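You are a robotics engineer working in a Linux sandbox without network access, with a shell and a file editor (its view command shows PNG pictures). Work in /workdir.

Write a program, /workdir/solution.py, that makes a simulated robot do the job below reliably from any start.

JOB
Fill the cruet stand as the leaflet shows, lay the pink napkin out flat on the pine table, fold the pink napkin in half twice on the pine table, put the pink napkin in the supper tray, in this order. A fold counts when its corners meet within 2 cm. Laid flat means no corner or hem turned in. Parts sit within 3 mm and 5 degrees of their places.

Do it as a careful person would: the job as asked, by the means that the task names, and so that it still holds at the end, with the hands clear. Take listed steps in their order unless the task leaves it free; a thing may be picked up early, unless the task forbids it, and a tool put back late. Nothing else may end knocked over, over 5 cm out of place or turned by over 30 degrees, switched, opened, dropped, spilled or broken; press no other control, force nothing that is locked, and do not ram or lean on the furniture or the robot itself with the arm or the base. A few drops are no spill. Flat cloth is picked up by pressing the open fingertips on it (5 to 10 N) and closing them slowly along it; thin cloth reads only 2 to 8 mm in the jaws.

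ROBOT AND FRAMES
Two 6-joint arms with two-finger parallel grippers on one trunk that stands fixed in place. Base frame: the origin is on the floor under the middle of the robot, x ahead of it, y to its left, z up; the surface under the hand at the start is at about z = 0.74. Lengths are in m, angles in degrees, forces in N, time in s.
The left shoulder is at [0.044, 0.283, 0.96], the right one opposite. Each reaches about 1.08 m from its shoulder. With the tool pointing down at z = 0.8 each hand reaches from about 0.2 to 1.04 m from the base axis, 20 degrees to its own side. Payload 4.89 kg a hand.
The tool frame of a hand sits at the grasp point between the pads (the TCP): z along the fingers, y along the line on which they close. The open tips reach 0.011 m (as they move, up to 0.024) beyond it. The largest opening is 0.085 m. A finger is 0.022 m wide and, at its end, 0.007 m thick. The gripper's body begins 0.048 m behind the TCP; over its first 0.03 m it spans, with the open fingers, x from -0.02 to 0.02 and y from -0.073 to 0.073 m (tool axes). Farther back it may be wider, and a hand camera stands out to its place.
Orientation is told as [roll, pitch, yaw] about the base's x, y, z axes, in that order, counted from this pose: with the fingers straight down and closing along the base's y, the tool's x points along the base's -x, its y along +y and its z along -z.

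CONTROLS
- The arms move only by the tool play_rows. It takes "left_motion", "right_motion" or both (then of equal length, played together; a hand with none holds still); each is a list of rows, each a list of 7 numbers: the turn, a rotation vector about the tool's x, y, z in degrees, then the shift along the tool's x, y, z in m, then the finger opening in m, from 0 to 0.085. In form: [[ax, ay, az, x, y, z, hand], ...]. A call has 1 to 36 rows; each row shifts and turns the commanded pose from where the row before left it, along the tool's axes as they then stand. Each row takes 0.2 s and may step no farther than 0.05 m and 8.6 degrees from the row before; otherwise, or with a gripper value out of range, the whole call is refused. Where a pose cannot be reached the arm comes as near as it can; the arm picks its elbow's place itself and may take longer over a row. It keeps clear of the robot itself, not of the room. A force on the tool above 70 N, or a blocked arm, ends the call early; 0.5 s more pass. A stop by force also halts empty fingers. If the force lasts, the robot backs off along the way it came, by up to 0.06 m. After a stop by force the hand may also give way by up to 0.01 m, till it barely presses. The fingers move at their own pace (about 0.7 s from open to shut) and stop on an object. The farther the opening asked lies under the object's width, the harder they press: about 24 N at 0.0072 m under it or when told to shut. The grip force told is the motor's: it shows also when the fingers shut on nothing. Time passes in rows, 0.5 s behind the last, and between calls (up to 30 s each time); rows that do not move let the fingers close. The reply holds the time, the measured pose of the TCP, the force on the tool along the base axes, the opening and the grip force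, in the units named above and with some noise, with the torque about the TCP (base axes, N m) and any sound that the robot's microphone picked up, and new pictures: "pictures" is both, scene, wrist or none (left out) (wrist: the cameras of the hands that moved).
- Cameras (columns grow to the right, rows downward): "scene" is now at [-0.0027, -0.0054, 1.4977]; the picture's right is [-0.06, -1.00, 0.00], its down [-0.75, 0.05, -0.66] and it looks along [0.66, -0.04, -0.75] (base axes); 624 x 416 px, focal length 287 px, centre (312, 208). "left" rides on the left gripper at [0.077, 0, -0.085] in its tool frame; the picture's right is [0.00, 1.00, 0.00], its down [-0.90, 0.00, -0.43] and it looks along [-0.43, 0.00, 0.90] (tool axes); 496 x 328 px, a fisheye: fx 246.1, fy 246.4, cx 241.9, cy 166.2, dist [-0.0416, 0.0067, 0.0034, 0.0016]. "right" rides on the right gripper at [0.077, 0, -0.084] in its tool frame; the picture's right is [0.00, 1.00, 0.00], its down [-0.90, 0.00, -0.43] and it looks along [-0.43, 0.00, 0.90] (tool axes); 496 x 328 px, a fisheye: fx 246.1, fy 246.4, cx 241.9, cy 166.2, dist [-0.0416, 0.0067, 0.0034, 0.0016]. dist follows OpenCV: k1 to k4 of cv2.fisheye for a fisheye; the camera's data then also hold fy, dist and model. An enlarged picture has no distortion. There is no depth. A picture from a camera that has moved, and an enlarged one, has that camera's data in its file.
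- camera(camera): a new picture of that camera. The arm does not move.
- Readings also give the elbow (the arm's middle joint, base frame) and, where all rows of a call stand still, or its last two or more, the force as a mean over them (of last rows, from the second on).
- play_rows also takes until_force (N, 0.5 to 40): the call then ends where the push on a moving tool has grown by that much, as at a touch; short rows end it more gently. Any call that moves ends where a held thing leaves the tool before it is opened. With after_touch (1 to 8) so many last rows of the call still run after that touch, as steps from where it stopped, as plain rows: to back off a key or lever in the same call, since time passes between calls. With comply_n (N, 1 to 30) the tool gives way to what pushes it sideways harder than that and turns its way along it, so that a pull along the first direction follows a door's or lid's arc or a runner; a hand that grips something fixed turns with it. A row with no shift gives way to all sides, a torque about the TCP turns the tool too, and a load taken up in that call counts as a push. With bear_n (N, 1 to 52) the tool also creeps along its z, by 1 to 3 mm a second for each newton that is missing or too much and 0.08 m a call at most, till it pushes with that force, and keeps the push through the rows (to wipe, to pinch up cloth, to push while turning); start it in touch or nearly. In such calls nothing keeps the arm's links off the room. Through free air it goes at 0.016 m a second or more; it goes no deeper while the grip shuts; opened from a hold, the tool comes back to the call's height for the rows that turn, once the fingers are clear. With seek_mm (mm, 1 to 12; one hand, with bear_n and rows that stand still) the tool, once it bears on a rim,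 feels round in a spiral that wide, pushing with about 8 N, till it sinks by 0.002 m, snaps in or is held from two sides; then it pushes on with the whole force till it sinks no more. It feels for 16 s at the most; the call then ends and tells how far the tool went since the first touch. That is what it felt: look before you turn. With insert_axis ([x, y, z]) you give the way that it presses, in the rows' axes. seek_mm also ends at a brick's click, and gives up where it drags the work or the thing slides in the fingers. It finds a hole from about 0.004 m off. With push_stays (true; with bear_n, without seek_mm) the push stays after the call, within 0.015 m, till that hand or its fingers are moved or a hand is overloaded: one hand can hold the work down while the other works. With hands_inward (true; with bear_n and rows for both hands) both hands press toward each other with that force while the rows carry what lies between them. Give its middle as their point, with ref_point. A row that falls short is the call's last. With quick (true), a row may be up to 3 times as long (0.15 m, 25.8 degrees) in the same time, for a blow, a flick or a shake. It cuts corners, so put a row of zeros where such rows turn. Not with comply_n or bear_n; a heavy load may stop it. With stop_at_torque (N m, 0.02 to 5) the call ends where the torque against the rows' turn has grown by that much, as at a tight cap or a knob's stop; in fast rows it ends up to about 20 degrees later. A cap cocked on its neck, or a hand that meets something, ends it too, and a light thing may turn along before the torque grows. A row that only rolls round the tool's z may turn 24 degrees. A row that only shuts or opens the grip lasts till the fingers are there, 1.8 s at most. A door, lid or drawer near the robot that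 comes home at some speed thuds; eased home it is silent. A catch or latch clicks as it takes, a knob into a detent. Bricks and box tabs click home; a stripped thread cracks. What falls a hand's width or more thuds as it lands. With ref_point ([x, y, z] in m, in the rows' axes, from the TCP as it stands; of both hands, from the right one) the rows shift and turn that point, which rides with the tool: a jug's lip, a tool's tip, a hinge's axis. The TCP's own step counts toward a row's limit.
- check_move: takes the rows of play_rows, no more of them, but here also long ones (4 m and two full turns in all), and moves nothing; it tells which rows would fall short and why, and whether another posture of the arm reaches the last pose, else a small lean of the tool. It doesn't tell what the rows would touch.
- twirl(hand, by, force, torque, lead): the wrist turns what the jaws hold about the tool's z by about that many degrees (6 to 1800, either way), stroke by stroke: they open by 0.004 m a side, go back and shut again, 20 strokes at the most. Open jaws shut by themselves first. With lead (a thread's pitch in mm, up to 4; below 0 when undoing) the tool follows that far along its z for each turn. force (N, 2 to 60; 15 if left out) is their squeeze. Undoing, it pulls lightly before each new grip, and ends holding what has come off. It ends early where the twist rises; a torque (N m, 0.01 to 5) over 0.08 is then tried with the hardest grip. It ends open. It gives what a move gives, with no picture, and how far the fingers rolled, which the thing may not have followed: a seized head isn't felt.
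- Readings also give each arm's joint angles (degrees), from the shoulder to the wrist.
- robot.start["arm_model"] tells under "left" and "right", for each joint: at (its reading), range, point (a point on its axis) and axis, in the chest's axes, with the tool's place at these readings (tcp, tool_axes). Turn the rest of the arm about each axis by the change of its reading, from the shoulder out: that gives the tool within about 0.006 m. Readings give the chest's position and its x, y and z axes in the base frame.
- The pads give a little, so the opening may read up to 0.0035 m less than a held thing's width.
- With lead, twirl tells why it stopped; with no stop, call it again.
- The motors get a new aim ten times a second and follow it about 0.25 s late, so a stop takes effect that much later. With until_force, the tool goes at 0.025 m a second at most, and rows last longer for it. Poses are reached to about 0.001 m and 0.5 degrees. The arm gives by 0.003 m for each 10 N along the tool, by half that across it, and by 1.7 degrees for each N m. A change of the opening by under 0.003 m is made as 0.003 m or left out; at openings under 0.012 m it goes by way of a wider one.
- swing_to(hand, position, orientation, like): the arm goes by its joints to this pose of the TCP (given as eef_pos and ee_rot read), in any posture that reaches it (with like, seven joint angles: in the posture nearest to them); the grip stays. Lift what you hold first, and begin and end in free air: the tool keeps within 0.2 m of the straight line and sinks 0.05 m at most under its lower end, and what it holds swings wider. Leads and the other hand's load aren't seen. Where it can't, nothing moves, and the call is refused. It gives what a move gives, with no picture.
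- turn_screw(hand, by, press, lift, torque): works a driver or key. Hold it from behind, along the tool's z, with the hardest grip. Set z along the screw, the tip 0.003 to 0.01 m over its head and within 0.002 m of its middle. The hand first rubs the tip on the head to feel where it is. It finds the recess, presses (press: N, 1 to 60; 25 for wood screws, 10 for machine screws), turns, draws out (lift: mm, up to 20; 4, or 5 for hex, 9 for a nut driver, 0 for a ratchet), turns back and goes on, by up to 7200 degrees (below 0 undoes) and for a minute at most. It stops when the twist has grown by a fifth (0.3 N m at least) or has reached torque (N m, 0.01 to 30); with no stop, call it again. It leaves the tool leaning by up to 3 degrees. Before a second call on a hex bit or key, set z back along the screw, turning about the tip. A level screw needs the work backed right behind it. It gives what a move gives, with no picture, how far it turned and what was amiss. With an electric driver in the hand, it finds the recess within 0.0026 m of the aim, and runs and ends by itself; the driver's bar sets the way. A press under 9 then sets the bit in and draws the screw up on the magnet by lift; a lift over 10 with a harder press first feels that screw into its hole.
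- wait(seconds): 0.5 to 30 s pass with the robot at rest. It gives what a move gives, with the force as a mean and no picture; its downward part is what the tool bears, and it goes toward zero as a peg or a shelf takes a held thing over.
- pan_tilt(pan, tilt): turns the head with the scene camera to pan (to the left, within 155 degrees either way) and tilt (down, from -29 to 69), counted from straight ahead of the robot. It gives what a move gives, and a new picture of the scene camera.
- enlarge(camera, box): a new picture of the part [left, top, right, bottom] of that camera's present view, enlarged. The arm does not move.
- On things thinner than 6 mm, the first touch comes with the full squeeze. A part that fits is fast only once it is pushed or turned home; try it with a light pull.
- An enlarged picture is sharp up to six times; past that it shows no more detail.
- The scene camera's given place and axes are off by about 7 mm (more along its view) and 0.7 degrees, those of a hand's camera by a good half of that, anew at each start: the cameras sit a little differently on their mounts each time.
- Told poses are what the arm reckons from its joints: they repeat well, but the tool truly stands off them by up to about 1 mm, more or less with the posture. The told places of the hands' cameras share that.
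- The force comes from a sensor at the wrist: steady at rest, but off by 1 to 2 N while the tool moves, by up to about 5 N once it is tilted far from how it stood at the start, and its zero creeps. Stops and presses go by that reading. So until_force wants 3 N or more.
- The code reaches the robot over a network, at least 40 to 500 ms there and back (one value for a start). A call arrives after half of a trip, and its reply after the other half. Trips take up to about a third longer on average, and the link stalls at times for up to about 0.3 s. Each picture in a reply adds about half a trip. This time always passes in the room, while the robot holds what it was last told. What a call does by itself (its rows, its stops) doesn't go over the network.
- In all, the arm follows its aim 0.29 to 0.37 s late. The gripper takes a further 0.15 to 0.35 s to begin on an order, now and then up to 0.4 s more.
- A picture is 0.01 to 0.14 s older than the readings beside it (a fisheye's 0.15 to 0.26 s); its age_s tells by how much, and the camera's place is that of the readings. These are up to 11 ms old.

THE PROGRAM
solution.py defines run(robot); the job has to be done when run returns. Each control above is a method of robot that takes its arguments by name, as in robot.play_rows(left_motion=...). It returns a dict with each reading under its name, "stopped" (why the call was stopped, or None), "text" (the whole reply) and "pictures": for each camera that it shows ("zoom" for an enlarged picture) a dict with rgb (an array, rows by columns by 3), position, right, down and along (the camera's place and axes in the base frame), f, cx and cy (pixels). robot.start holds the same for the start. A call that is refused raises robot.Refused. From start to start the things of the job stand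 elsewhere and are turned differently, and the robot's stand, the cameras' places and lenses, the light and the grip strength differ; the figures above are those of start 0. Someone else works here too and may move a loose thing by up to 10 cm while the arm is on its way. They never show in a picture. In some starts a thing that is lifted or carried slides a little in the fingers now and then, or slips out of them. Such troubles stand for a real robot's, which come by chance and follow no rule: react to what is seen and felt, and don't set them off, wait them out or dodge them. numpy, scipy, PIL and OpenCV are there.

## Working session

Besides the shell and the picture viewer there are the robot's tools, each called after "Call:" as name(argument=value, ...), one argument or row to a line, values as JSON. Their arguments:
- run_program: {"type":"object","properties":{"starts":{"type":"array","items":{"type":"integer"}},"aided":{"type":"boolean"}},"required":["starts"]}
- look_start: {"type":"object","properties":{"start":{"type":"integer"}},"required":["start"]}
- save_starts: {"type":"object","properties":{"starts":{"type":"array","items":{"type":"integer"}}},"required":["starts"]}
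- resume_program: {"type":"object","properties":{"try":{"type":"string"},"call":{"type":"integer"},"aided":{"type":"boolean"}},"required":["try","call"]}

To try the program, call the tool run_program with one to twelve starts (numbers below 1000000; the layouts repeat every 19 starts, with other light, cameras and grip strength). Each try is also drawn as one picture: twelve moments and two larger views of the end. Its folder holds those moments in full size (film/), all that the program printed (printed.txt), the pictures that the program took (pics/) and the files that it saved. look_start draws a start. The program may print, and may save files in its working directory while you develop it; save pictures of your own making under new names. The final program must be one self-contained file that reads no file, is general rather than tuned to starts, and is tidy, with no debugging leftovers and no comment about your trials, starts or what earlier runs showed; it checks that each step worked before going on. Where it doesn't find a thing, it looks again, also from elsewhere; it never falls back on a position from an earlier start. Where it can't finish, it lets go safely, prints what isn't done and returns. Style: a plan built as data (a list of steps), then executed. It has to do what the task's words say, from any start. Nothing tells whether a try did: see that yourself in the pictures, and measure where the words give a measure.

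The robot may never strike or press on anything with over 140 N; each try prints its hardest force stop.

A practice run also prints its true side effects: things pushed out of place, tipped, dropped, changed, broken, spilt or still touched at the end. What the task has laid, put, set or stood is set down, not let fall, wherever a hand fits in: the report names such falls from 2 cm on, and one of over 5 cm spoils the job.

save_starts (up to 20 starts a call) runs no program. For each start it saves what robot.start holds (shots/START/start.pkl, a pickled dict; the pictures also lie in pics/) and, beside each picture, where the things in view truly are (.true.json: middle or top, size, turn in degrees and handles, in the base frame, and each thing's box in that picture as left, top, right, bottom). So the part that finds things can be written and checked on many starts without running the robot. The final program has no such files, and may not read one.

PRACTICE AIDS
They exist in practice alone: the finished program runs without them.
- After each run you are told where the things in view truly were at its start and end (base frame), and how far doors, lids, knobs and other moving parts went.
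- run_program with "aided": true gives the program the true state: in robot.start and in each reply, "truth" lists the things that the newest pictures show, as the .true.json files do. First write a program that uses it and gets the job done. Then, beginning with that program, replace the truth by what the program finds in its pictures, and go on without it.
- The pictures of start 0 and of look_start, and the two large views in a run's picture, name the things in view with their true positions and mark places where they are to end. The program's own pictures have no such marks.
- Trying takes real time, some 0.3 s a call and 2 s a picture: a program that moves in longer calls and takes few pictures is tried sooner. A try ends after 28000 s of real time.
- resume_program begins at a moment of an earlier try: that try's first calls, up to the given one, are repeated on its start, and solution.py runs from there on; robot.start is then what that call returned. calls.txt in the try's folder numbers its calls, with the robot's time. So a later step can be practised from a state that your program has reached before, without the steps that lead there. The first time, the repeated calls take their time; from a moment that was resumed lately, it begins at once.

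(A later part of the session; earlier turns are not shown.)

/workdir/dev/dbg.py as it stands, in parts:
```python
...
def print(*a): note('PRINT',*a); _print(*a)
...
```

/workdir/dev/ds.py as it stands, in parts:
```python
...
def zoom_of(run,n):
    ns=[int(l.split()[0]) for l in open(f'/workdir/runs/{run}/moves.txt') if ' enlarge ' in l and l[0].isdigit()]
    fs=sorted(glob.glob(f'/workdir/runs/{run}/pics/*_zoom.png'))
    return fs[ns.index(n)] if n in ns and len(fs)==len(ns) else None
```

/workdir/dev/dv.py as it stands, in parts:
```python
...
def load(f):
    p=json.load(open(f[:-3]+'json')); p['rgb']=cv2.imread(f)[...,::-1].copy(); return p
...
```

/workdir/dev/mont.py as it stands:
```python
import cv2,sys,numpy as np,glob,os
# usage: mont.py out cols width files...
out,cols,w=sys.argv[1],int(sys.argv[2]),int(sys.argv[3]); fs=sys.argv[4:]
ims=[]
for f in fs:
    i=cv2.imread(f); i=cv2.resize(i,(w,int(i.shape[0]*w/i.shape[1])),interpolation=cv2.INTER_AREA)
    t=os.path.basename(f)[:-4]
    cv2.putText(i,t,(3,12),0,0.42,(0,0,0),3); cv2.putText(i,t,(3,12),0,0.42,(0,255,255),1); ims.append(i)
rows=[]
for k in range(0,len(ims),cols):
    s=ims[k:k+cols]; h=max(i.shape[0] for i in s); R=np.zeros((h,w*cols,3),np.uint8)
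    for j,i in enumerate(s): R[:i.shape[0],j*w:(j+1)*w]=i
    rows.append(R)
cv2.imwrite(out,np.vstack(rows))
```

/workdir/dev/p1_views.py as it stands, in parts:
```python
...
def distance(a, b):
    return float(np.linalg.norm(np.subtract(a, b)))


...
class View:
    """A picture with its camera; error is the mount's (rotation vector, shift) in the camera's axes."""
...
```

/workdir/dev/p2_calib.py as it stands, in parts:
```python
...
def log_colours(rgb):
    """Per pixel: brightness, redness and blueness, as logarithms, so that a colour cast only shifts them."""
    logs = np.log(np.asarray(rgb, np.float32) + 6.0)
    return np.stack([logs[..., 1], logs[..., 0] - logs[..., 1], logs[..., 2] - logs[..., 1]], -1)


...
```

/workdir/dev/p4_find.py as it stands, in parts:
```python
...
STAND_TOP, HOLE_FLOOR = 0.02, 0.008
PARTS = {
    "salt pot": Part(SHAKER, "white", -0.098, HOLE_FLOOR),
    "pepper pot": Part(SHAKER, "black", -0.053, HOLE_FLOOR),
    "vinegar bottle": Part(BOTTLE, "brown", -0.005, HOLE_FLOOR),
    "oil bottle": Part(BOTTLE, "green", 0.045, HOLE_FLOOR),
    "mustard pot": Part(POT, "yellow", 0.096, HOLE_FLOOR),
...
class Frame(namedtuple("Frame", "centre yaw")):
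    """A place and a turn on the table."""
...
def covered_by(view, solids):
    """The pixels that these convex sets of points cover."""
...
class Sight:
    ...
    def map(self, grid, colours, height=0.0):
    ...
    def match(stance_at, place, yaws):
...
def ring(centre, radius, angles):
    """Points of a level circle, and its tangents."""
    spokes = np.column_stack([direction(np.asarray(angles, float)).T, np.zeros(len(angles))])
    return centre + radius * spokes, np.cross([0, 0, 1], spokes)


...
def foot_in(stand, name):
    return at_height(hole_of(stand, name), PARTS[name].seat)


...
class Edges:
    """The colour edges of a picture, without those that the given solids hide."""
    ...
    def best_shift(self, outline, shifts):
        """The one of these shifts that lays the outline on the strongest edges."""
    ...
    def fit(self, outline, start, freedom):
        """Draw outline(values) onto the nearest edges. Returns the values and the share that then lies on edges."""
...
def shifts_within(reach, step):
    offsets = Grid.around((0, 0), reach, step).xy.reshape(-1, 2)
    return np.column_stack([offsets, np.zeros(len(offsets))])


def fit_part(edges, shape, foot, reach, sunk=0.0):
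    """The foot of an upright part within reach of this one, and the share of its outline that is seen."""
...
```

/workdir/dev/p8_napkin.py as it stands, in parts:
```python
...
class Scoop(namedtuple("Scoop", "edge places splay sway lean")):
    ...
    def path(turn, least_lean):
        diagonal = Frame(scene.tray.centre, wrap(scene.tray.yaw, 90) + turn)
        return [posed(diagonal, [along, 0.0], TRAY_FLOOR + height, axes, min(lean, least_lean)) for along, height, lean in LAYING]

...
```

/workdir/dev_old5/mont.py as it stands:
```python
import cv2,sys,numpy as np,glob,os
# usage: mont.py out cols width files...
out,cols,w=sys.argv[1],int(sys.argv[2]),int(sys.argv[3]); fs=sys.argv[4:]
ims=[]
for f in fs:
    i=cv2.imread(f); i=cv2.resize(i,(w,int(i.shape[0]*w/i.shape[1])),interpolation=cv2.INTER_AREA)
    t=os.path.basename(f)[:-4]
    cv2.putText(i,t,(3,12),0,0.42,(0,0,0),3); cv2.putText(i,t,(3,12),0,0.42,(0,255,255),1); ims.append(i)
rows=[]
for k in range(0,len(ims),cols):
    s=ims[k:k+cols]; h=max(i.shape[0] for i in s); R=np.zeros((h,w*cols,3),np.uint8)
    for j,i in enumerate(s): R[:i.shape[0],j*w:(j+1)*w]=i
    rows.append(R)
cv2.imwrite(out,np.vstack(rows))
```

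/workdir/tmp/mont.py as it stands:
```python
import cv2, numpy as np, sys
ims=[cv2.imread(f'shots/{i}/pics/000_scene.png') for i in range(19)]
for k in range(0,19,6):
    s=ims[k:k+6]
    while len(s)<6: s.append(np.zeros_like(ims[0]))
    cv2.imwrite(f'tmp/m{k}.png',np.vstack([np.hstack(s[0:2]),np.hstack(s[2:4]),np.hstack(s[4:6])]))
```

```bash
cd /workdir; cat dev/ds.py dev/dv.py dev/xr.py; cat dev/e19.py
```

```text
exec(open('/workdir/dev/dv.py').read())
def triplets(run):
    fs=sorted(glob.glob(f'/workdir/runs/{run}/pics/*_zoom.png')); out=[]
    num=lambda f:int(os.path.basename(f).split('_')[0])
    js=[json.load(open(f[:-3]+'json')) for f in fs]
    i=0
    while i+2<len(fs):
        if num(fs[i+2])-num(fs[i])==2 and all(j['position'][2]>1.4 for j in js[i:i+3]) and js[i]['cx']>js[i+1]['cx']>js[i+2]['cx'] and js[i]['cx']>500 and js[i+2]['cx']<150:
            out.append(fs[i:i+3]); i+=3
        else: i+=1
    return out
class FakeRig:
    def __init__(s,errors,pic): s.errors=errors; s.pic=pic
    def camera_now(s,c): return View(s.pic,s.errors['scene'])
def offline(run,k):
    st=pickle.load(open(f'/workdir/runs/{run}/state.pkl','rb'))
    pics=[load(f) for f in triplets(run)[k]]
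    scene=Scene(FakeRig(st['errors'],pics[1])); scene.table=Frame(*st['table'])
    c=scene.table.corners(TABLE_HALF); scene.grid=Grid(c.min(0),c.max(0),0.004)
    return scene,Sight([View(p,st['errors']['scene']) for p in pics]),st
def zoom_of(run,n):
    ns=[int(l.split()[0]) for l in open(f'/workdir/runs/{run}/moves.txt') if ' enlarge ' in l and l[0].isdigit()]
    fs=sorted(glob.glob(f'/workdir/runs/{run}/pics/*_zoom.png'))
    return fs[ns.index(n)] if n in ns and len(fs)==len(ns) else None
import sys,glob,json,time,os,pickle
for f in sorted(glob.glob('/workdir/dev/p[0-9]_*.py')): exec(compile(open(f).read(),f,'exec'))
np.set_printoptions(precision=4,suppress=True,linewidth=160)
def load(f):
    p=json.load(open(f[:-3]+'json')); p['rgb']=cv2.imread(f)[...,::-1].copy(); return p
def save(f,rgb): cv2.imwrite(f,np.clip(rgb,0,255).astype(np.uint8)[...,::-1])
def things(f):
    t=json.load(open(f)); t=t['things'] if isinstance(t,dict) else t
    d={}
    for x in t: d.setdefault(x['name'],{}).update(x)
    return d
def note(*a): print(*a)
def keep(name,rgb): save(f'/workdir/tmp/{name}.png',rgb)
def draw_cloth(view,c,extra=()):
    im=np.ascontiguousarray(view.from_above(c.grid,0.002)[0]); px=lambda p:tuple(np.round(c.grid.pixels(p)).astype(int))
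    for p in c.outline[::4]: cv2.circle(im,px(p),0,(0,0,255),-1)
    for k in c.corners: cv2.line(im,px(k.tip),px(k.tip+0.02*k.inward),(0,120,0),1)
    for p in extra: cv2.circle(im,px(np.array(p)),3,(255,0,0),1)
    im=np.ascontiguousarray(im[::-1,::-1]); H,W=im.shape[:2]
    for k in c.corners: x,y=px(k.tip-0.012*k.inward); cv2.putText(im,f'{k.merit:.2f}',(W-x-15,H-y+4),0,0.45,(0,0,0),1,cv2.LINE_AA)
    return im
def mm(v): return np.round(np.asarray(v)*1000).astype(int).tolist()
def resumed(robot,base):
    rig=Rig.__new__(Rig); rig.robot=robot; rig.reading=robot.start
    st=_p.load(open(f'/workdir/runs/{base}/state.pkl','rb')); rig.errors=st['errors']
    robot.start=dict(_p.load(open('/workdir/shots/%d/start.pkl'%(START%19),'rb')))
    rig.reading=robot.wait(seconds=0.5); robot.start.update({k:v for k,v in rig.reading.items() if k!='pictures'})
    robot.start['pictures']={c:robot.camera(camera=c)['pictures'][c] for c in ('scene','left','right')}
    rig.aim={h:rig.pose(h) for h in HANDS}; rig.lens=dict(robot.start['pictures'])
    scene=Scene(rig); scene.table=Frame(*st['table']); scene.wood=st['wood']
    for k in ('leaflet','tray','stand','bed'): setattr(scene,k,st[k] and Frame(*st[k]))
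    scene.seated=list(st['seated']); scene.open_way=st.get('open_way')
    c=scene.table.corners(TABLE_HALF); scene.grid=Grid(c.min(0),c.max(0),0.004)
    return scene
exec(open('/workdir/dev/ds.py').read())
import re
note=lambda *a:None
for d in sorted(glob.glob('/workdir/runs/04[78]*')+glob.glob('/workdir/runs/05*')):
    run=os.path.basename(d); st=pickle.load(open(d+'/state.pkl','rb')); stand=Frame(*st['stand']); out=[]
    for l in open(d+'/log.txt'):
        m=re.match(r'\[(\d+) .*?\] seated (\w+ \w+) \[.*\] ([\d.]+)',l)
        if not m: continue
        f=zoom_of(run,int(m[1]))
        if not f: continue
        pic=load(f); hand='left' if 'camera=left' in [x for x in open(d+'/moves.txt') if x.startswith(m[1]+' ')][0] else 'right'
        part=PARTS[m[2]]; goal=foot_in(stand,m[2]); seen,s=fit_part(Edges(View(pic,st['errors'][hand])),part.shape,goal,0.005,STAND_TOP-part.seat)
        out.append(f"{m[2][:3]}{m[2][-3:-2]} {float(m[3]):.2f}>{s:.2f}/{distance(seen,goal)*1000:.0f}")
    print(run,' '.join(out))
```

```bash
cd /workdir; python3 dev/e19.py; sed -n '/^class Edges/,/^def find_part/p' dev/p4_find.py | head -150; python3 - <<'E'
exec(open('/workdir/dev/ds.py').read())
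print(zoom_of('051_start8',70),zoom_of('051_start8',77))
os.system(f"python3 dev/mont.py tmp/m.png 2 700 {zoom_of('051_start8',70)} {zoom_of('051_start8',77)}")
E
```

```text
047_start0 salp 0.90>0.90/0 pepp 0.83>0.85/2 vint 0.85>0.85/2 oilt 0.89>0.89/1 musp 0.95>0.95/1 musl 0.97>0.97/1
047_start1 salp 0.97>0.97/0 pepp 0.86>0.85/1 vint 0.93>0.93/1 oilt 0.92>0.92/1 musp 0.88>0.88/0 musl 0.97>0.97/1
047_start12 salp 0.95>0.96/1 pepp 0.78>0.79/0 vint 0.93>0.93/0 oilt 0.94>0.94/1 musp 0.90>0.90/1 musl 0.97>0.97/1
047_start16 salp 0.92>0.92/2 pepp 0.76>0.78/2 vint 0.92>0.91/1 oilt 0.94>0.94/1 musp 0.91>0.91/1 musl 0.95>0.95/1
047_start17 salp 0.88>0.88/1 pepp 0.88>0.90/1 vint 0.91>0.91/1 oilt 0.95>0.95/1 musp 0.91>0.91/0 musl 0.98>0.98/1
047_start5 salp 0.96>0.96/0 pepp 0.53>0.53/2 pepp 0.44>0.59/2 pepp 0.55>0.55/1
048_start11 salp 0.94>0.94/2 pepp 0.87>0.87/1 vint 0.87>0.86/2 oilt 0.90>0.91/0 musp 0.95>0.95/0 musl 0.98>0.98/0
048_start13 salp 0.94>0.94/0 pepp 0.41>0.49/0 pepp 0.44>0.44/4 pepp 0.42>0.49/1 pepp 0.51>0.51/3
048_start2 salp 0.92>0.92/1 pepp 0.73>0.73/1 vint 0.48>0.48/3 vint 0.44>0.44/4 vint 0.43>0.43/4 vint 0.45>0.45/3
048_start3 salp 0.92>0.91/0 pepp 0.90>0.90/1 vint 0.94>0.94/1
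048_start4 
048_start6 
050_start12 salp 0.95>0.95/2 pepp 0.83>0.83/1 vint 0.93>0.93/0 oilt 0.90>0.91/0 musp 0.95>0.95/1 musl 0.97>0.97/1
050_start2 salp 0.92>0.92/1 pepp 0.76>0.74/2 vint 0.86>0.87/3 oilt 0.91>0.92/1 musp 0.96>0.96/1 musl 0.98>0.98/1
050_start3 salp 0.92>0.92/1 pepp 0.91>0.91/1 vint 0.90>0.89/1 oilt 0.98>0.98/1 musp 0.90>0.90/1 musl 0.98>0.98/0
050_start4 salp 0.97>0.97/2 pepp 0.38>0.38/4 pepp 0.36>0.36/0 pepp 0.35>0.35/4
050_start5 salp 0.96>0.96/1 pepp 0.92>0.92/1 vint 0.93>0.93/1 oilt 0.94>0.94/0 musp 0.97>0.97/0 musl 0.92>0.92/0
050_start6 salp 0.92>0.92/1 pepp 0.45>0.81/1 pepp 0.58>0.79/1 pepp 0.74>0.76/1 vint 0.92>0.91/1 oilt 0.90>0.90/1 musp 0.88>0.88/1 musl 0.93>0.95/1
051_start10 salp 0.92>0.94/2 pepp 0.86>0.86/3 vint 0.92>0.92/1 oilt 0.94>0.94/1 musp 0.92>0.92/0 musl 0.97>0.97/0
051_start11 salp 0.94>0.94/2 pepp 0.83>0.82/2 vint 0.84>0.85/2 oilt 0.94>0.94/1 musp 0.96>0.96/1 musl 1.00>1.00/0
051_start4 salp 0.97>0.97/0 pepp 0.90>0.90/1 vint 0.95>0.95/1 oilt 0.95>0.95/1 musp 0.94>0.94/1 musl 0.92>0.92/1
051_start7 salp 0.97>0.97/2 pepp 0.91>0.91/1 vint 0.94>0.94/0 oilt 0.94>0.94/1 musp 0.95>0.95/1 musl 0.98>0.98/2
051_start8 salp 0.92>0.92/0 pepp 0.53>0.55/2 pepp 0.72>0.72/0 vint 0.92>0.92/1 oilt 0.94>0.94/1 musp 0.91>0.91/0 musl 0.97>0.97/1
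051_start9 salp 0.91>0.91/2 pepp 0.82>0.82/3 vint 0.90>0.90/1 oilt 0.94>0.93/1 musp 0.95>0.95/1 musl 0.98>0.98/1
class Edges:
    """The colour edges of a picture, without those that the given solids hide."""

    def __init__(self, view, solids=()):
        self.view = view
        colours = cv2.GaussianBlur(log_colours(view.rgb), (0, 0), 1.2)
        self.slopes = [np.ascontiguousarray(slope) for slope in np.gradient(colours, axis=(1, 0))]
        self.hidden = covered_by(view, solids)

    def across(self, points, tangents):
        """The outline's pixels, its normals in the picture, and which of them can be seen."""
        pixels = self.view.project(points)
        along = self.view.project(points + 1e-4 * tangents) - pixels
        normals = along[..., ::-1] * [1, -1] / np.maximum(np.linalg.norm(along, axis=-1, keepdims=True), 1e-9)
        return pixels, normals, self.view.shows(points, 5) & (sample(self.hidden, pixels) < 0.5)

    def strength(self, pixels, normals):
        return np.linalg.norm(sum(sample(slope, pixels) * normals[..., i:i + 1] for i, slope in enumerate(self.slopes)), axis=-1)

    def best_shift(self, outline, shifts):
        """The one of these shifts that lays the outline on the strongest edges."""
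        points, tangents = outline
        _, normals, seen = self.across(points, tangents)
        if not seen.any():
            return np.zeros(3)
        strength = self.strength(self.view.project(points[seen] + shifts[:, None]), normals[seen])
        return shifts[np.argmax(np.sqrt(np.minimum(strength, 0.08)).mean(1))]

    def fit(self, outline, start, freedom):
        """Draw outline(values) onto the nearest edges. Returns the values and the share that then lies on edges."""
        values = start = np.asarray(start, float)
        scale = self.view.focal[0] / distance(self.view.position, outline(start)[0].mean(0))
        for reach in (0.003, 0.002, 0.0012, 0.001):
            pixels, normals, seen = self.across(*outline(values))
            if seen.sum() < 20:
                return start, 0.0
            steps = np.arange(-1, 1.001, 0.05) * max(reach * scale, 2.5)
            strength = self.strength(pixels[:, None] + steps[:, None] * normals[:, None], normals[:, None])
            peak = strength.argmax(1)
            target = pixels + steps[peak, None] * normals
            weight = seen * (peak > 0) * (peak < len(steps) - 1) * np.clip(strength.max(1) / 0.04, 0, 1)
            noise = max(0.0003 * scale, 0.5)

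            def misfit(trial):
                off = np.sum((self.view.project(outline(trial)[0]) - target) * normals, 1) / noise
                return np.concatenate([weight * off / np.sqrt(1 + np.abs(off)), 2 * (trial - start) / freedom])

            values = least_squares(misfit, values, x_scale=freedom, max_nfev=8).x
        off = np.abs(np.sum((self.view.project(outline(values)[0]) - target) * normals, 1))
        return values, float(np.mean(((off < 2 * noise) & (weight > 0.3))[seen]))


def shifts_within(reach, step):
    offsets = Grid.around((0, 0), reach, step).xy.reshape(-1, 2)
    return np.column_stack([offsets, np.zeros(len(offsets))])


def fit_part(edges, shape, foot, reach, sunk=0.0):
    """The foot of an upright part within reach of this one, and the share of its outline that is seen."""

    def outline(xy):
        return part_outline(shape, np.append(xy, foot[2]), edges.view, sunk=sunk)

    starts = [foot[:2] + edges.best_shift(outline(foot[:2]), shifts_within(part * reach, 0.0007))[:2] for part in (1.0, 0.3)] + [foot[:2]]
    xy, support = max((edges.fit(outline, start, np.full(2, 0.003)) for start in starts), key=lambda fit: fit[1])
    return np.append(xy, foot[2]), support


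def fit_stand(edges, stand, reach):
    centre = stand.centre + edges.best_shift(stand_outline(stand), shifts_within(reach, 0.001))[:2]
    values, support = edges.fit(lambda values: stand_outline(Frame(values[:2], values[2])),
                                [*centre, stand.yaw], np.array([0.004, 0.004, 3.0]))
    return Frame(values[:2], float(values[2])), support


def refit_stand(edges, stand, reach):
    """The best fit of the stand from starts that are turned a little either way."""
    return max((fit_stand(edges, Frame(stand.centre, stand.yaw + slant), reach) for slant in (0, -3, 3)), key=lambda fit: fit[1])


def find_stand(sight, grid, allowed, seated):
    """The stand's frame, or None. Its way round is told by the parts seated in it, or else by the sizes of its holes."""
    wood = ("walnut", "brown")

    def model_at(stand, eye):
        parts = sorted((name for name in seated if PARTS[name].shape is not LID), key=lambda name: -distance(foot_in(stand, name), eye))
        return [(wood, 1.0, [stand_block(stand)])] + [
            ((PARTS[name].colour,), 0.4, part_solids(PARTS[name].shape, foot_in(stand, name), oversize=0.0, sunk=STAND_TOP - HOLE_FLOOR)[:2])
            for name in parts]

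    for place in blots(sight, grid, allowed, wood, 0.035, 3):
        _, rough = match_model(sight, model_at, place, 0.08, np.arange(0, 360 if seated else 180, 10))
        score, rough = match_model(sight, model_at, rough.centre, 0.016, rough.yaw + np.arange(-6, 7, 1.5))
        note("  stand", score, rough)
        if seated and score > 0.45:
            return rough
        if not seated:
            view, _ = sight.best_for(stand_block(rough))
            ways = [Frame(rough.centre, rough.yaw + turn) for turn in (0, 180)]
            stand, support = max((refit_stand(Edges(view, stand_contents(way, [])), way, 0.014) for way in ways), key=lambda fit: fit[1])
            note("  stand", support, stand)
            if support > 0.55:
                return stand
    return None


def fit_table(views, table):
    """The table's frame, set right by its near edge as these views from over the table show it; or None."""
    strip = Grid((-0.1, -0.5), (0.1, 0.5), 0.002)
    points = at_height(table.to_base(strip.xy - [TABLE_HALF[0], 0.0]), 0.0)
    seen = np.array([view.shows(points) for view in views])
    wood = np.array([sample(colour_shares(view)["wood"], view.project(points)) for view in views])
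    profile = (wood * seen).sum((0, 2)) / np.maximum(seen.sum((0, 2)), 1)
    step = np.convolve(profile, [1] * 8 + [-1] * 8, "valid").argmax() + 7.5
    rough = strip.low[0] + step * strip.cell - TABLE_HALF[0]
    marks = []
    for view in views:
        middle = table.to_local(view.position)[1]

        def outline(ends):
            return line(*at_height(table.to_base([[ends[0], middle - 0.15], [ends[1], middle + 0.15]]), 0.0), 60)

        ends, support = Edges(view).fit(outline, [rough, rough], np.full(2, 0.006))
        if support > 0.8:
            marks.append((middle, ends.mean()))
    if len(marks) < 2 or np.ptp([middle for middle, _ in marks]) < 0.2:
        return None
    across, depth = np.transpose(marks)
    slope, edge = least_squares(lambda values: np.polyval(values, across) - depth, [0.0, rough], loss="soft_l1", f_scale=0.0005).x
    return Frame(table.to_base([edge - 0.001 + TABLE_HALF[0], 0.0]), table.yaw - np.degrees(slope))
/workdir/runs/051_start8/pics/083_zoom.png /workdir/runs/051_start8/pics/091_zoom.png
```

View /workdir/tmp/m.png

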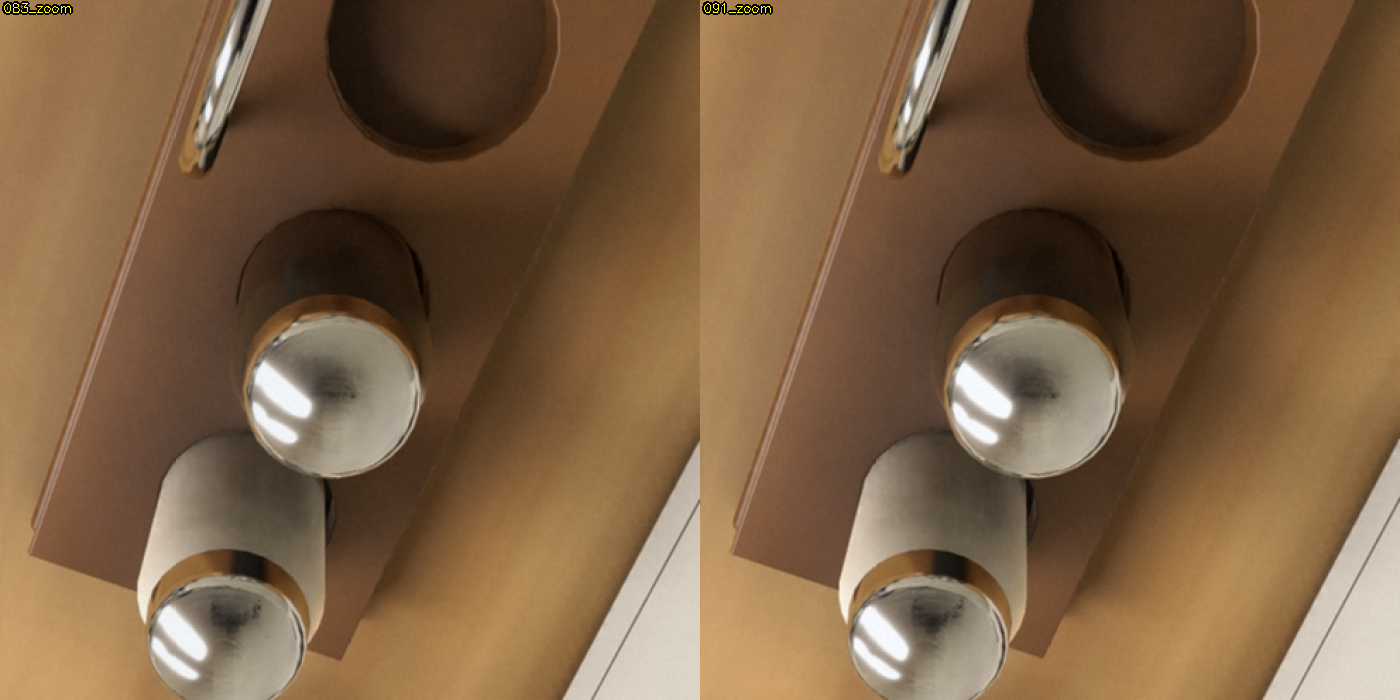

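```bash
cd /workdir; sed -n '1,/^def stand_block/p' dev/p4_find.py | head -120; sed -n '/^def part_outline/,/^class Edges/p' dev/p4_find.py
```

```text
# ---------------------------------------------------------------- what the things look like

# Tints: log colours less those of the pine table.
PALETTE = {
    "wood": [(0.0, 0.0, 0.0), (-0.25, 0.07, -0.02), (0.2, -0.05, 0.06), (-0.4, -0.01, -0.08)],
    "walnut": [(-0.45, 0.09, 0.07), (-0.7, 0.13, 0.07), (-1.05, 0.13, 0.01), (-0.35, 0.0, 0.14)],
    "white": [(0.48, -0.22, 0.39), (0.1, -0.19, 0.35), (0.55, -0.27, 0.5), (-0.25, -0.16, 0.3)],
    "pink": [(0.2, -0.02, 0.48), (-0.15, 0.08, 0.48), (-0.4, 0.42, 0.75)],
    "black": [(-1.03, -0.07, 0.19), (-1.4, -0.12, 0.25), (-0.8, -0.05, 0.13)],
    "brown": [(-1.0, 0.33, -0.2), (-0.75, 0.27, -0.15), (-1.3, 0.4, -0.1), (-0.9, 0.25, 0.04)],
    "green": [(-0.18, -0.46, -0.56), (-0.43, -0.36, -0.59), (-0.2, -0.3, -0.35)],
    "yellow": [(0.08, -0.02, -1.0), (0.12, -0.05, -0.65), (-0.5, 0.04, -0.95), (-0.94, 0.08, -0.7), (0.0, 0.02, -0.42)],
    "tray": [(-0.46, -0.52, 0.22), (-0.9, -0.5, 0.22), (-0.3, -0.42, 0.3)],
}
TINT_SPREAD = np.array([0.25, 0.06, 0.09], np.float32)

# profile: (radius, height) up the side; rims: (radius, height, degrees seen on either side of the front);
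# tips: how high over the part's foot the fingertips take it; held: its width there.
Shape = namedtuple("Shape", "profile rims tips held")
SHAKER = Shape([(0.016, 0.0), (0.016, 0.048), (0.0135, 0.054), (0.0124, 0.067)],
               [(0.016, 0.0, 75), (0.0135, 0.0536, 70), (0.0124, 0.061, 180)], 0.026, 0.032)
BOTTLE = Shape([(0.018, 0.0), (0.018, 0.049), (0.0095, 0.068), (0.0095, 0.080), (0.0092, 0.098)],
               [(0.018, 0.0, 75), (0.018, 0.049, 110), (0.0095, 0.080, 60), (0.0092, 0.090, 180)], 0.066, 0.019)
POT = Shape([(0.02, 0.0), (0.02, 0.0415)], [(0.02, 0.0, 70), (0.02, 0.0415, 180), (0.017, 0.0415, 180)], 0.018, 0.04)
LID = Shape([(0.021, 0.006), (0.021, 0.009), (0.007, 0.012), (0.007, 0.026)],
            [(0.021, 0.008, 180), (0.007, 0.024, 180)], 0.0135, 0.014)

# hole: along the stand from its middle, left to right with the handle at the back, as on the leaflet;
# seat: the height of the part's foot there.
Part = namedtuple("Part", "shape colour hole seat")
STAND_TOP, HOLE_FLOOR = 0.02, 0.008
PARTS = {
    "salt pot": Part(SHAKER, "white", -0.098, HOLE_FLOOR),
    "pepper pot": Part(SHAKER, "black", -0.053, HOLE_FLOOR),
    "vinegar bottle": Part(BOTTLE, "brown", -0.005, HOLE_FLOOR),
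    "oil bottle": Part(BOTTLE, "green", 0.045, HOLE_FLOOR),
    "mustard pot": Part(POT, "yellow", 0.096, HOLE_FLOOR),
    "mustard lid": Part(LID, "yellow", 0.096, HOLE_FLOOR + 0.036),
}
STAND_HALF, HOLE_ROW, HOLE_PLAY = np.array([0.123, 0.034]), -0.0035, 0.001
HANDLE_ROW, HANDLE_HALF, HANDLE_TOP = 0.027, 0.031, 0.078
TABLE_HALF = np.array([0.35, 0.65])
TRAY_HALF, TRAY_FLOOR, TRAY_RIM = np.array([0.15, 0.12]), 0.004, 0.018
LEAFLET_HALF, LEAFLET_TOP, LEAFLET_LEAN = 0.21, 0.27, 0.35


class Stance(namedtuple("Stance", "foot axes", defaults=(np.eye(3),))):
    """Where a part's foot is and how the part is turned; its third axis runs from the foot to the top."""

    @classmethod
    def fallen(cls, shape, frame):
        """Lying along the frame, with the middle of its body at the frame's centre."""
        radius, length = shape.profile[1]
        axes = turn_about([0, 0, 1], frame.yaw) @ turn_about([0, 1, 0], 90)
        return cls(at_height(frame.centre, radius) - axes[:, 2] * length / 2, axes)

    def lies(self):
        return self.axes[2, 2] < 0.5


class Frame(namedtuple("Frame", "centre yaw")):
    """A place and a turn on the table."""

    def to_base(self, local):
        along = direction(self.yaw)
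        return self.centre + np.asarray(local) @ np.array([along, left_of(along)])

    def to_local(self, xy):
        along = direction(self.yaw)
        return (np.asarray(xy)[..., :2] - self.centre) @ np.column_stack([along, left_of(along)])

    def holds(self, xy, half):
        """Which of these places lie in the box of this half size about the frame's centre."""
        return np.all(np.abs(self.to_local(xy)) < half, -1)

    def is_near(self, other, shift, turn, period=360.0):
        return distance(self.centre, other.centre) < shift and abs(wrap(self.yaw - other.yaw, period)) < turn

    def towards(self, other, part):
        """The frame so far on the way to another."""
        return Frame(self.centre + part * (other.centre - self.centre), self.yaw + part * wrap(other.yaw - self.yaw))

    def corners(self, half):
        return self.to_base(np.array([[1, 1], [-1, 1], [-1, -1], [1, -1]]) * half)


def colour_shares(view, wood=None):
    """For each colour of the palette, how surely each pixel has it."""
    colours = log_colours(cv2.GaussianBlur(view.rgb, (0, 0), 0.8))
    tint = (colours - (wood_colour(colours[::5, ::5]) if wood is None else wood)) / TINT_SPREAD
    misfit = {name: np.min([np.sum((tint - np.float32(entry / TINT_SPREAD)) ** 2, -1) for entry in entries], 0)
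              for name, entries in PALETTE.items()}
    least = np.min(list(misfit.values()), 0)
    weights = {name: np.exp((least - value) / 2) for name, value in misfit.items()}
    total = sum(weights.values())
    return {name: weight / total for name, weight in weights.items()}


def covered_by(view, solids):
    """The pixels that these convex sets of points cover."""
    mask = np.zeros(view.rgb.shape[:2], np.uint8)
    for solid in solids:
        pixels = np.clip(view.project(solid), -5000, 5000).astype(np.float32)
        cv2.fillConvexPoly(mask, np.round(cv2.convexHull(pixels)).astype(np.int32), 1)
    return mask.astype(np.float32)


class Sight:
    """Several pictures of the table, sorted by colour."""

    def __init__(self, views, shares=None):
        self.views = views
        self.shares = shares or [colour_shares(view) for view in views]

    def without(self, solids):
        """The same sight, with no colour where these solids are."""
        return Sight(self.views, [{colour: share * shown for colour, share in shares.items()}
                                  for shares, shown in zip(self.shares, (1 - covered_by(view, solids) for view in self.views))])
def part_outline(shape, foot, view, lean=np.eye(3), sunk=0.0):
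    """The edges that the view shows of a part with its foot at this point, so far sunk into a hole."""
    eye = lean.T @ (view.position - foot)
    front = heading(eye)
    pieces = [ring([0, 0, height], radius, front + np.linspace(-half, half, 30, endpoint=half < 180))
              for radius, height, half in shape.rims]
    (radius, low), (_, high) = shape.profile[:2]
    if shape is not LID:
        aside = np.degrees(np.arccos(min(radius / np.linalg.norm(eye[:2]), 1.0)))
        for angle in (front - aside, front + aside):
            side = radius * direction(angle)
            pieces.append(line([*side, low + 0.004], [*side, high - 0.004], 12))
    points, tangents = joined(pieces)
    shown = points[:, 2] >= sunk
    return foot + points[shown] @ lean.T, tangents[shown] @ lean.T


def part_solids(shape, foot, lean=np.eye(3), oversize=0.002, sunk=0.0):
    """The part as convex sets of points, without what is sunk into a hole."""
    rings = [ring([0, 0, max(height, sunk)], radius + oversize, np.arange(0, 360, 30))[0] for radius, height in shape.profile]
    return [foot + np.vstack(pair) @ lean.T for pair in zip(rings, rings[1:])]


def hole_of(stand, name):
    return stand.to_base([PARTS[name].hole, HOLE_ROW])


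def foot_in(stand, name):
    return at_height(hole_of(stand, name), PARTS[name].seat)


def stand_block(stand):
    return np.vstack([at_height(stand.corners(STAND_HALF), height) for height in (0.0, STAND_TOP)])


def stand_contents(stand, seated):
    """The stand's handle and the parts that are seated in it, as convex sets of points."""
    handle = [at_height(stand.to_base(bar[:, :2]), bar[:, 2]) for bar in (
        box_corners(along, (HANDLE_ROW - 0.004, HANDLE_ROW + 0.004), heights) for along, heights in (
            ((-0.035, -0.027), (STAND_TOP, HANDLE_TOP)), ((0.027, 0.035), (STAND_TOP, HANDLE_TOP)),
            ((-0.033, 0.033), (HANDLE_TOP - 0.012, HANDLE_TOP + 0.002))))]
    return handle + [solid for name in seated for solid in part_solids(PARTS[name].shape, foot_in(stand, name))]


def stand_outline(stand):
    pieces = [ring(at_height(hole_of(stand, name), STAND_TOP), part.shape.profile[0][0] + HOLE_PLAY, np.arange(0, 360, 9))
              for name, part in PARTS.items() if part.shape is not LID]
    corners = at_height(stand.corners(STAND_HALF), STAND_TOP)
    pieces += [line(a + 0.06 * (b - a), b - 0.06 * (b - a), int(distance(a, b) / 0.008))
               for a, b in zip(corners, np.roll(corners, 1, 0))]
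    return joined(pieces)


class Edges:
```

```bash
cd /workdir; cat > dev/e20.py <<'E'
exec(open('/workdir/dev/ds.py').read())
import re
from multiprocessing import Pool
note=lambda *a:None
def one(d):
    run=os.path.basename(d); st=pickle.load(open(d+'/state.pkl','rb')); stand=Frame(*st['stand']); out=[]
    for l in open(d+'/log.txt'):
        m=re.match(r'\[(\d+) .*?\] seated (\w+ \w+) \[.*\] ([\d.]+)',l)
        if not m: continue
        f=zoom_of(run,int(m[1]))
        if not f: continue
        pic=load(f); hand='left' if 'camera=left' in [x for x in open(d+'/moves.txt') if x.startswith(m[1]+' ')][0] else 'right'
        part=PARTS[m[2]]; goal=foot_in(stand,m[2]); v=View(pic,st['errors'][hand]); e=Edges(v)
        r=[]
        for sunk in (STAND_TOP-part.seat,):
            seen,s=fit_part(e,part.shape,goal,0.005,sunk); r.append(f'{s:.2f}/{distance(seen,goal)*1000:.0f}')
        rad,h,_=part.shape.rims[-1]
        out_=lambda xy: ring([*xy,goal[2]+h],rad,np.arange(0,360,6))
        st0=goal[:2]+e.best_shift(out_(goal[:2]),shifts_within(0.004,0.0007))[:2]
        xy,s=max((e.fit(out_,s0,np.full(2,0.003)) for s0 in (st0,goal[:2])),key=lambda f:f[1]); r.append(f'{s:.2f}/{distance(xy,goal[:2])*1000:.0f}')
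        # colour of the top
        lc=log_colours(cv2.GaussianBlur(v.rgb,(0,0),0.8))-st['wood'][hand]
        msk=covered_by(v,[ring([*goal[:2],goal[2]+h],0.7*rad,np.arange(0,360,30))[0]])>0.5
        r.append(f'b{np.median(lc[msk][:,2]):.2f}')
        out.append(f"{m[2][:3]}{m[2][-3:-2]} "+' '.join(r)+' |')
    return run+' '+' '.join(out)
with Pool(4) as p:
    for l in p.map(one,sorted(glob.glob('/workdir/runs/04[789]*')+glob.glob('/workdir/runs/05*'))): print(l)
E
python3 dev/e20.py; nproc
```

```text
047_start0 salp 0.90/0 0.78/1 b0.33 | pepp 0.85/2 0.77/2 b0.34 | vint 0.85/2 1.00/2 b0.38 | oilt 0.89/1 0.90/1 b0.34 | musp 0.95/1 1.00/1 b-1.09 | musl 0.97/1 0.97/1 b0.26 |
047_start1 salp 0.97/0 0.93/1 b0.32 | pepp 0.85/1 0.95/1 b0.33 | vint 0.93/1 0.78/1 b0.33 | oilt 0.92/1 0.75/1 b0.35 | musp 0.88/0 1.00/0 b-1.10 | musl 0.97/1 0.93/1 b0.29 |
047_start12 salp 0.96/1 0.85/1 b0.33 | pepp 0.79/0 0.90/0 b0.33 | vint 0.93/0 1.00/0 b0.33 | oilt 0.94/1 0.93/1 b0.34 | musp 0.90/1 1.00/1 b-1.02 | musl 0.97/1 0.98/2 b0.27 |
047_start16 salp 0.92/2 0.82/2 b0.33 | pepp 0.78/2 0.70/2 b0.32 | vint 0.91/1 0.90/1 b0.32 | oilt 0.94/1 0.87/1 b0.33 | musp 0.91/1 1.00/1 b-1.40 | musl 0.95/1 0.95/1 b0.31 |
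047_start17 salp 0.88/1 0.85/1 b0.33 | pepp 0.90/1 0.73/1 b0.34 | vint 0.91/1 0.93/1 b0.34 | oilt 0.95/1 1.00/1 b0.34 | musp 0.91/0 0.97/0 b-1.50 | musl 0.98/1 0.97/0 b0.28 |
047_start5 salp 0.96/0 0.88/0 b0.31 | pepp 0.53/2 0.65/3 b0.28 | pepp 0.59/2 0.42/2 b0.29 | pepp 0.55/1 0.60/2 b0.27 |
048_start11 salp 0.94/2 0.87/2 b0.32 | pepp 0.87/1 0.82/1 b0.32 | vint 0.86/2 0.90/2 b0.32 | oilt 0.91/0 0.80/0 b0.32 | musp 0.95/0 1.00/0 b-1.28 | musl 0.98/0 1.00/0 b0.32 |
048_start13 salp 0.94/0 0.80/0 b0.31 | pepp 0.49/0 0.32/4 b0.02 | pepp 0.44/4 0.33/5 b0.02 | pepp 0.49/1 0.38/2 b0.02 | pepp 0.51/3 0.42/2 b0.02 |
048_start2 salp 0.92/1 0.78/1 b0.32 | pepp 0.73/1 0.77/2 b0.32 | vint 0.48/3 0.42/5 b-0.02 | vint 0.44/4 0.42/5 b-0.02 | vint 0.43/4 0.37/5 b-0.02 | vint 0.45/3 0.52/5 b-0.02 |
048_start3 salp 0.91/0 0.78/1 b0.32 | pepp 0.90/1 0.85/1 b0.32 | vint 0.94/1 0.83/1 b0.34 |
048_start4 
048_start6 
049_start10 oilt 0.96/1 0.97/1 b0.32 |
049_start2 vint 0.85/0 0.88/0 b0.31 |
049_start3 oilt 0.95/2 0.97/2 b0.32 |
049_start4 musp 0.95/1 0.97/1 b-1.21 |
049_start8 salp 0.92/1 0.77/0 b0.31 |
049_start9 pepp 0.90/0 0.90/0 b0.32 |
050_start12 salp 0.95/2 0.83/2 b0.33 | pepp 0.83/1 0.90/1 b0.33 | vint 0.93/0 1.00/0 b0.33 | oilt 0.91/0 0.83/1 b0.36 | musp 0.95/1 1.00/1 b-0.95 | musl 0.97/1 1.00/1 b0.27 |
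050_start2 salp 0.92/1 0.80/1 b0.32 | pepp 0.74/2 0.75/1 b0.32 | vint 0.87/3 0.83/3 b0.31 | oilt 0.92/1 1.00/1 b0.32 | musp 0.96/1 0.98/1 b-1.43 | musl 0.98/1 1.00/2 b0.30 |
050_start3 salp 0.92/1 0.82/0 b0.32 | pepp 0.91/1 0.83/1 b0.32 | vint 0.89/1 0.85/1 b0.34 | oilt 0.98/1 0.97/1 b0.33 | musp 0.90/1 0.98/1 b-1.46 | musl 0.98/0 0.95/0 b0.31 |
050_start4 salp 0.97/2 0.90/2 b0.32 | pepp 0.38/4 0.32/6 b0.13 | pepp 0.36/0 0.25/1 b0.14 | pepp 0.35/4 0.25/2 b0.14 |
050_start5 salp 0.96/1 0.88/1 b0.32 | pepp 0.92/1 0.95/1 b0.33 | vint 0.93/1 0.80/1 b0.35 | oilt 0.94/0 0.85/1 b0.34 | musp 0.97/0 1.00/0 b-1.47 | musl 0.92/0 1.00/0 b0.28 |
050_start6 salp 0.92/1 0.82/1 b0.32 | pepp 0.81/1 0.75/1 b0.31 | pepp 0.79/1 0.78/1 b0.31 | pepp 0.76/1 0.77/1 b0.31 | vint 0.91/1 0.93/1 b0.31 | oilt 0.90/1 0.88/1 b0.31 | musp 0.88/1 0.98/1 b-1.39 | musl 0.95/1 0.97/2 b0.29 |
051_start10 salp 0.94/2 0.78/2 b0.32 | pepp 0.86/3 0.87/3 b0.34 | vint 0.92/1 1.00/1 b0.33 | oilt 0.94/1 0.80/1 b0.32 | musp 0.92/0 1.00/0 b-1.38 | musl 0.97/0 1.00/0 b0.28 |
051_start11 salp 0.94/2 0.87/2 b0.32 | pepp 0.82/2 0.82/2 b0.32 | vint 0.85/2 0.90/2 b0.32 | oilt 0.94/1 0.82/1 b0.33 | musp 0.96/1 1.00/1 b-1.22 | musl 1.00/0 0.98/0 b0.32 |
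051_start4 salp 0.97/0 0.90/0 b0.33 | pepp 0.90/1 0.95/1 b0.33 | vint 0.95/1 0.93/1 b0.35 | oilt 0.95/1 0.95/1 b0.33 | musp 0.94/1 0.95/1 b-1.25 | musl 0.92/1 1.00/1 b0.30 |
051_start7 salp 0.97/2 0.90/2 b0.31 | pepp 0.91/1 0.93/1 b0.31 | vint 0.94/0 0.98/0 b0.31 | oilt 0.94/1 0.90/1 b0.32 | musp 0.95/1 1.00/1 b-1.23 | musl 0.98/2 0.95/2 b0.27 |
051_start8 salp 0.92/0 0.78/1 b0.31 | pepp 0.55/2 0.70/1 b0.32 | pepp 0.72/0 0.75/1 b0.32 | vint 0.92/1 1.00/1 b0.32 | oilt 0.94/1 0.97/1 b0.34 | musp 0.91/0 1.00/0 b-1.40 | musl 0.97/1 0.98/1 b0.29 |
051_start9 salp 0.91/2 0.80/2 b0.32 | pepp 0.82/3 0.75/3 b0.32 | vint 0.90/1 1.00/1 b0.33 | oilt 0.93/1 0.92/1 b0.32 | musp 0.95/1 1.00/1 b-1.41 | musl 0.98/1 0.92/2 b0.29 |
2
```

```bash
cd /workdir; grep -n "pepper" runs/047_start5/log.txt | cut -c1-160 | head -30; python3 - <<'E'
exec(open('/workdir/dev/ds.py').read())
import re
fs=[]
for run in ('047_start5','050_start4','048_start13'):
    ns=[int(re.match(r'\[(\d+)',l)[1]) for l in open(f'runs/{run}/log.txt') if 'seated pepper' in l]
    fs.append(zoom_of(run,ns[0]))
os.system(f"python3 dev/mont.py tmp/m.png 3 500 {' '.join(fs)}")
E
```

```text
7:[23 98s sim33]   find pepper pot [(0.65, [402, 214], ''), (0.46, [848, -784], ''), (0.45, [375, 198], 'L')]
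23:[48 175s sim100] STEP set the pepper pot in its place in the cruet stand
24:[50 181s sim104] look pepper pot [0.4014 0.2154 0.74  ] 0.9035
25:[55 194s sim116] grip pepper pot 0.032
26:[56 196s sim116] held pepper pot [0.4018 0.2167 0.74  ] 0.8736 [0, 1, 0]
27:[59 209s sim123] review pepper pot [ 0.2111 -1.3298 -1.0307] 0.5465 best [-2.4524  8.1305 -4.3271] 0.6702
28:[60 212s sim123] hole pepper pot [0.7266 0.2572 0.748 ] 256.9 0.8879
29:[64 222s sim129] review pepper pot [ 0.2259 -1.7053 -1.2388] 0.5294 best [-2.6715  8.2752 -4.3893] 0.6915
31:[65 224s sim129] hole pepper pot [0.7267 0.2574 0.748 ] 257.2 0.8491
33:[68 235s sim138] down pepper pot [0.0008 0.0007 0.0023]
35:[69 239s sim140] pushed pepper pot [0.0008 0.0006 0.0023]
36:[74 249s sim147] seated pepper pot [-0.0001  0.0017  0.    ] 0.5256
37:[74 249s sim147] PRINT Could not set the pepper pot in its place in the cruet stand: the pepper pot does not sit in its place.
38:[74 249s sim147] STEP set the pepper pot in its place in the cruet stand
42:[79 261s sim154]   find pepper pot [(0.46, [848, -784], ''), (0.42, [831, -772], 'L'), (0.29, [478, -719], 'L')]
46:[81 269s sim163] seated pepper pot [-0.0001  0.0005  0.    ] 0.4359
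50:[86 281s sim169]   find pepper pot [(0.46, [848, -784], ''), (0.42, [833, -772], 'L'), (0.42, [833, -772], 'L')]
54:[100 319s sim198]   find pepper pot [(0.21, [670, -346], ''), (0.21, [592, -338], ''), (0.15, [697, -332], 'L')]
55:[100 319s sim198] PRINT Could not set the pepper pot in its place in the cruet stand: the pepper pot is nowhere to be seen.
56:[100 319s sim198] STEP set the pepper pot in its place in the cruet stand
60:[103 325s sim198]   find pepper pot [(0.46, [848, -784], ''), (0.42, [833, -772], 'L'), (0.42, [833, -772], 'L')]
64:[105 334s sim207] seated pepper pot [-0.0009  0.001   0.    ] 0.5513
68:[110 347s sim213]   find pepper pot [(0.46, [848, -784], ''), (0.42, [833, -772], 'L'), (0.42, [829, -770], 'L')]
72:[124 385s sim242]   find pepper pot [(0.22, [672, -346], ''), (0.22, [594, -338], ''), (0.16, [699, -332], 'L')]
73:[124 385s sim242] PRINT Could not set the pepper pot in its place in the cruet stand: the pepper pot is nowhere to be seen.
74:[124 385s sim242] PRINT Not done: set the pepper pot in its place in the cruet stand; set the vinegar bottle in its place in the cruet stand; set the oil bot
```

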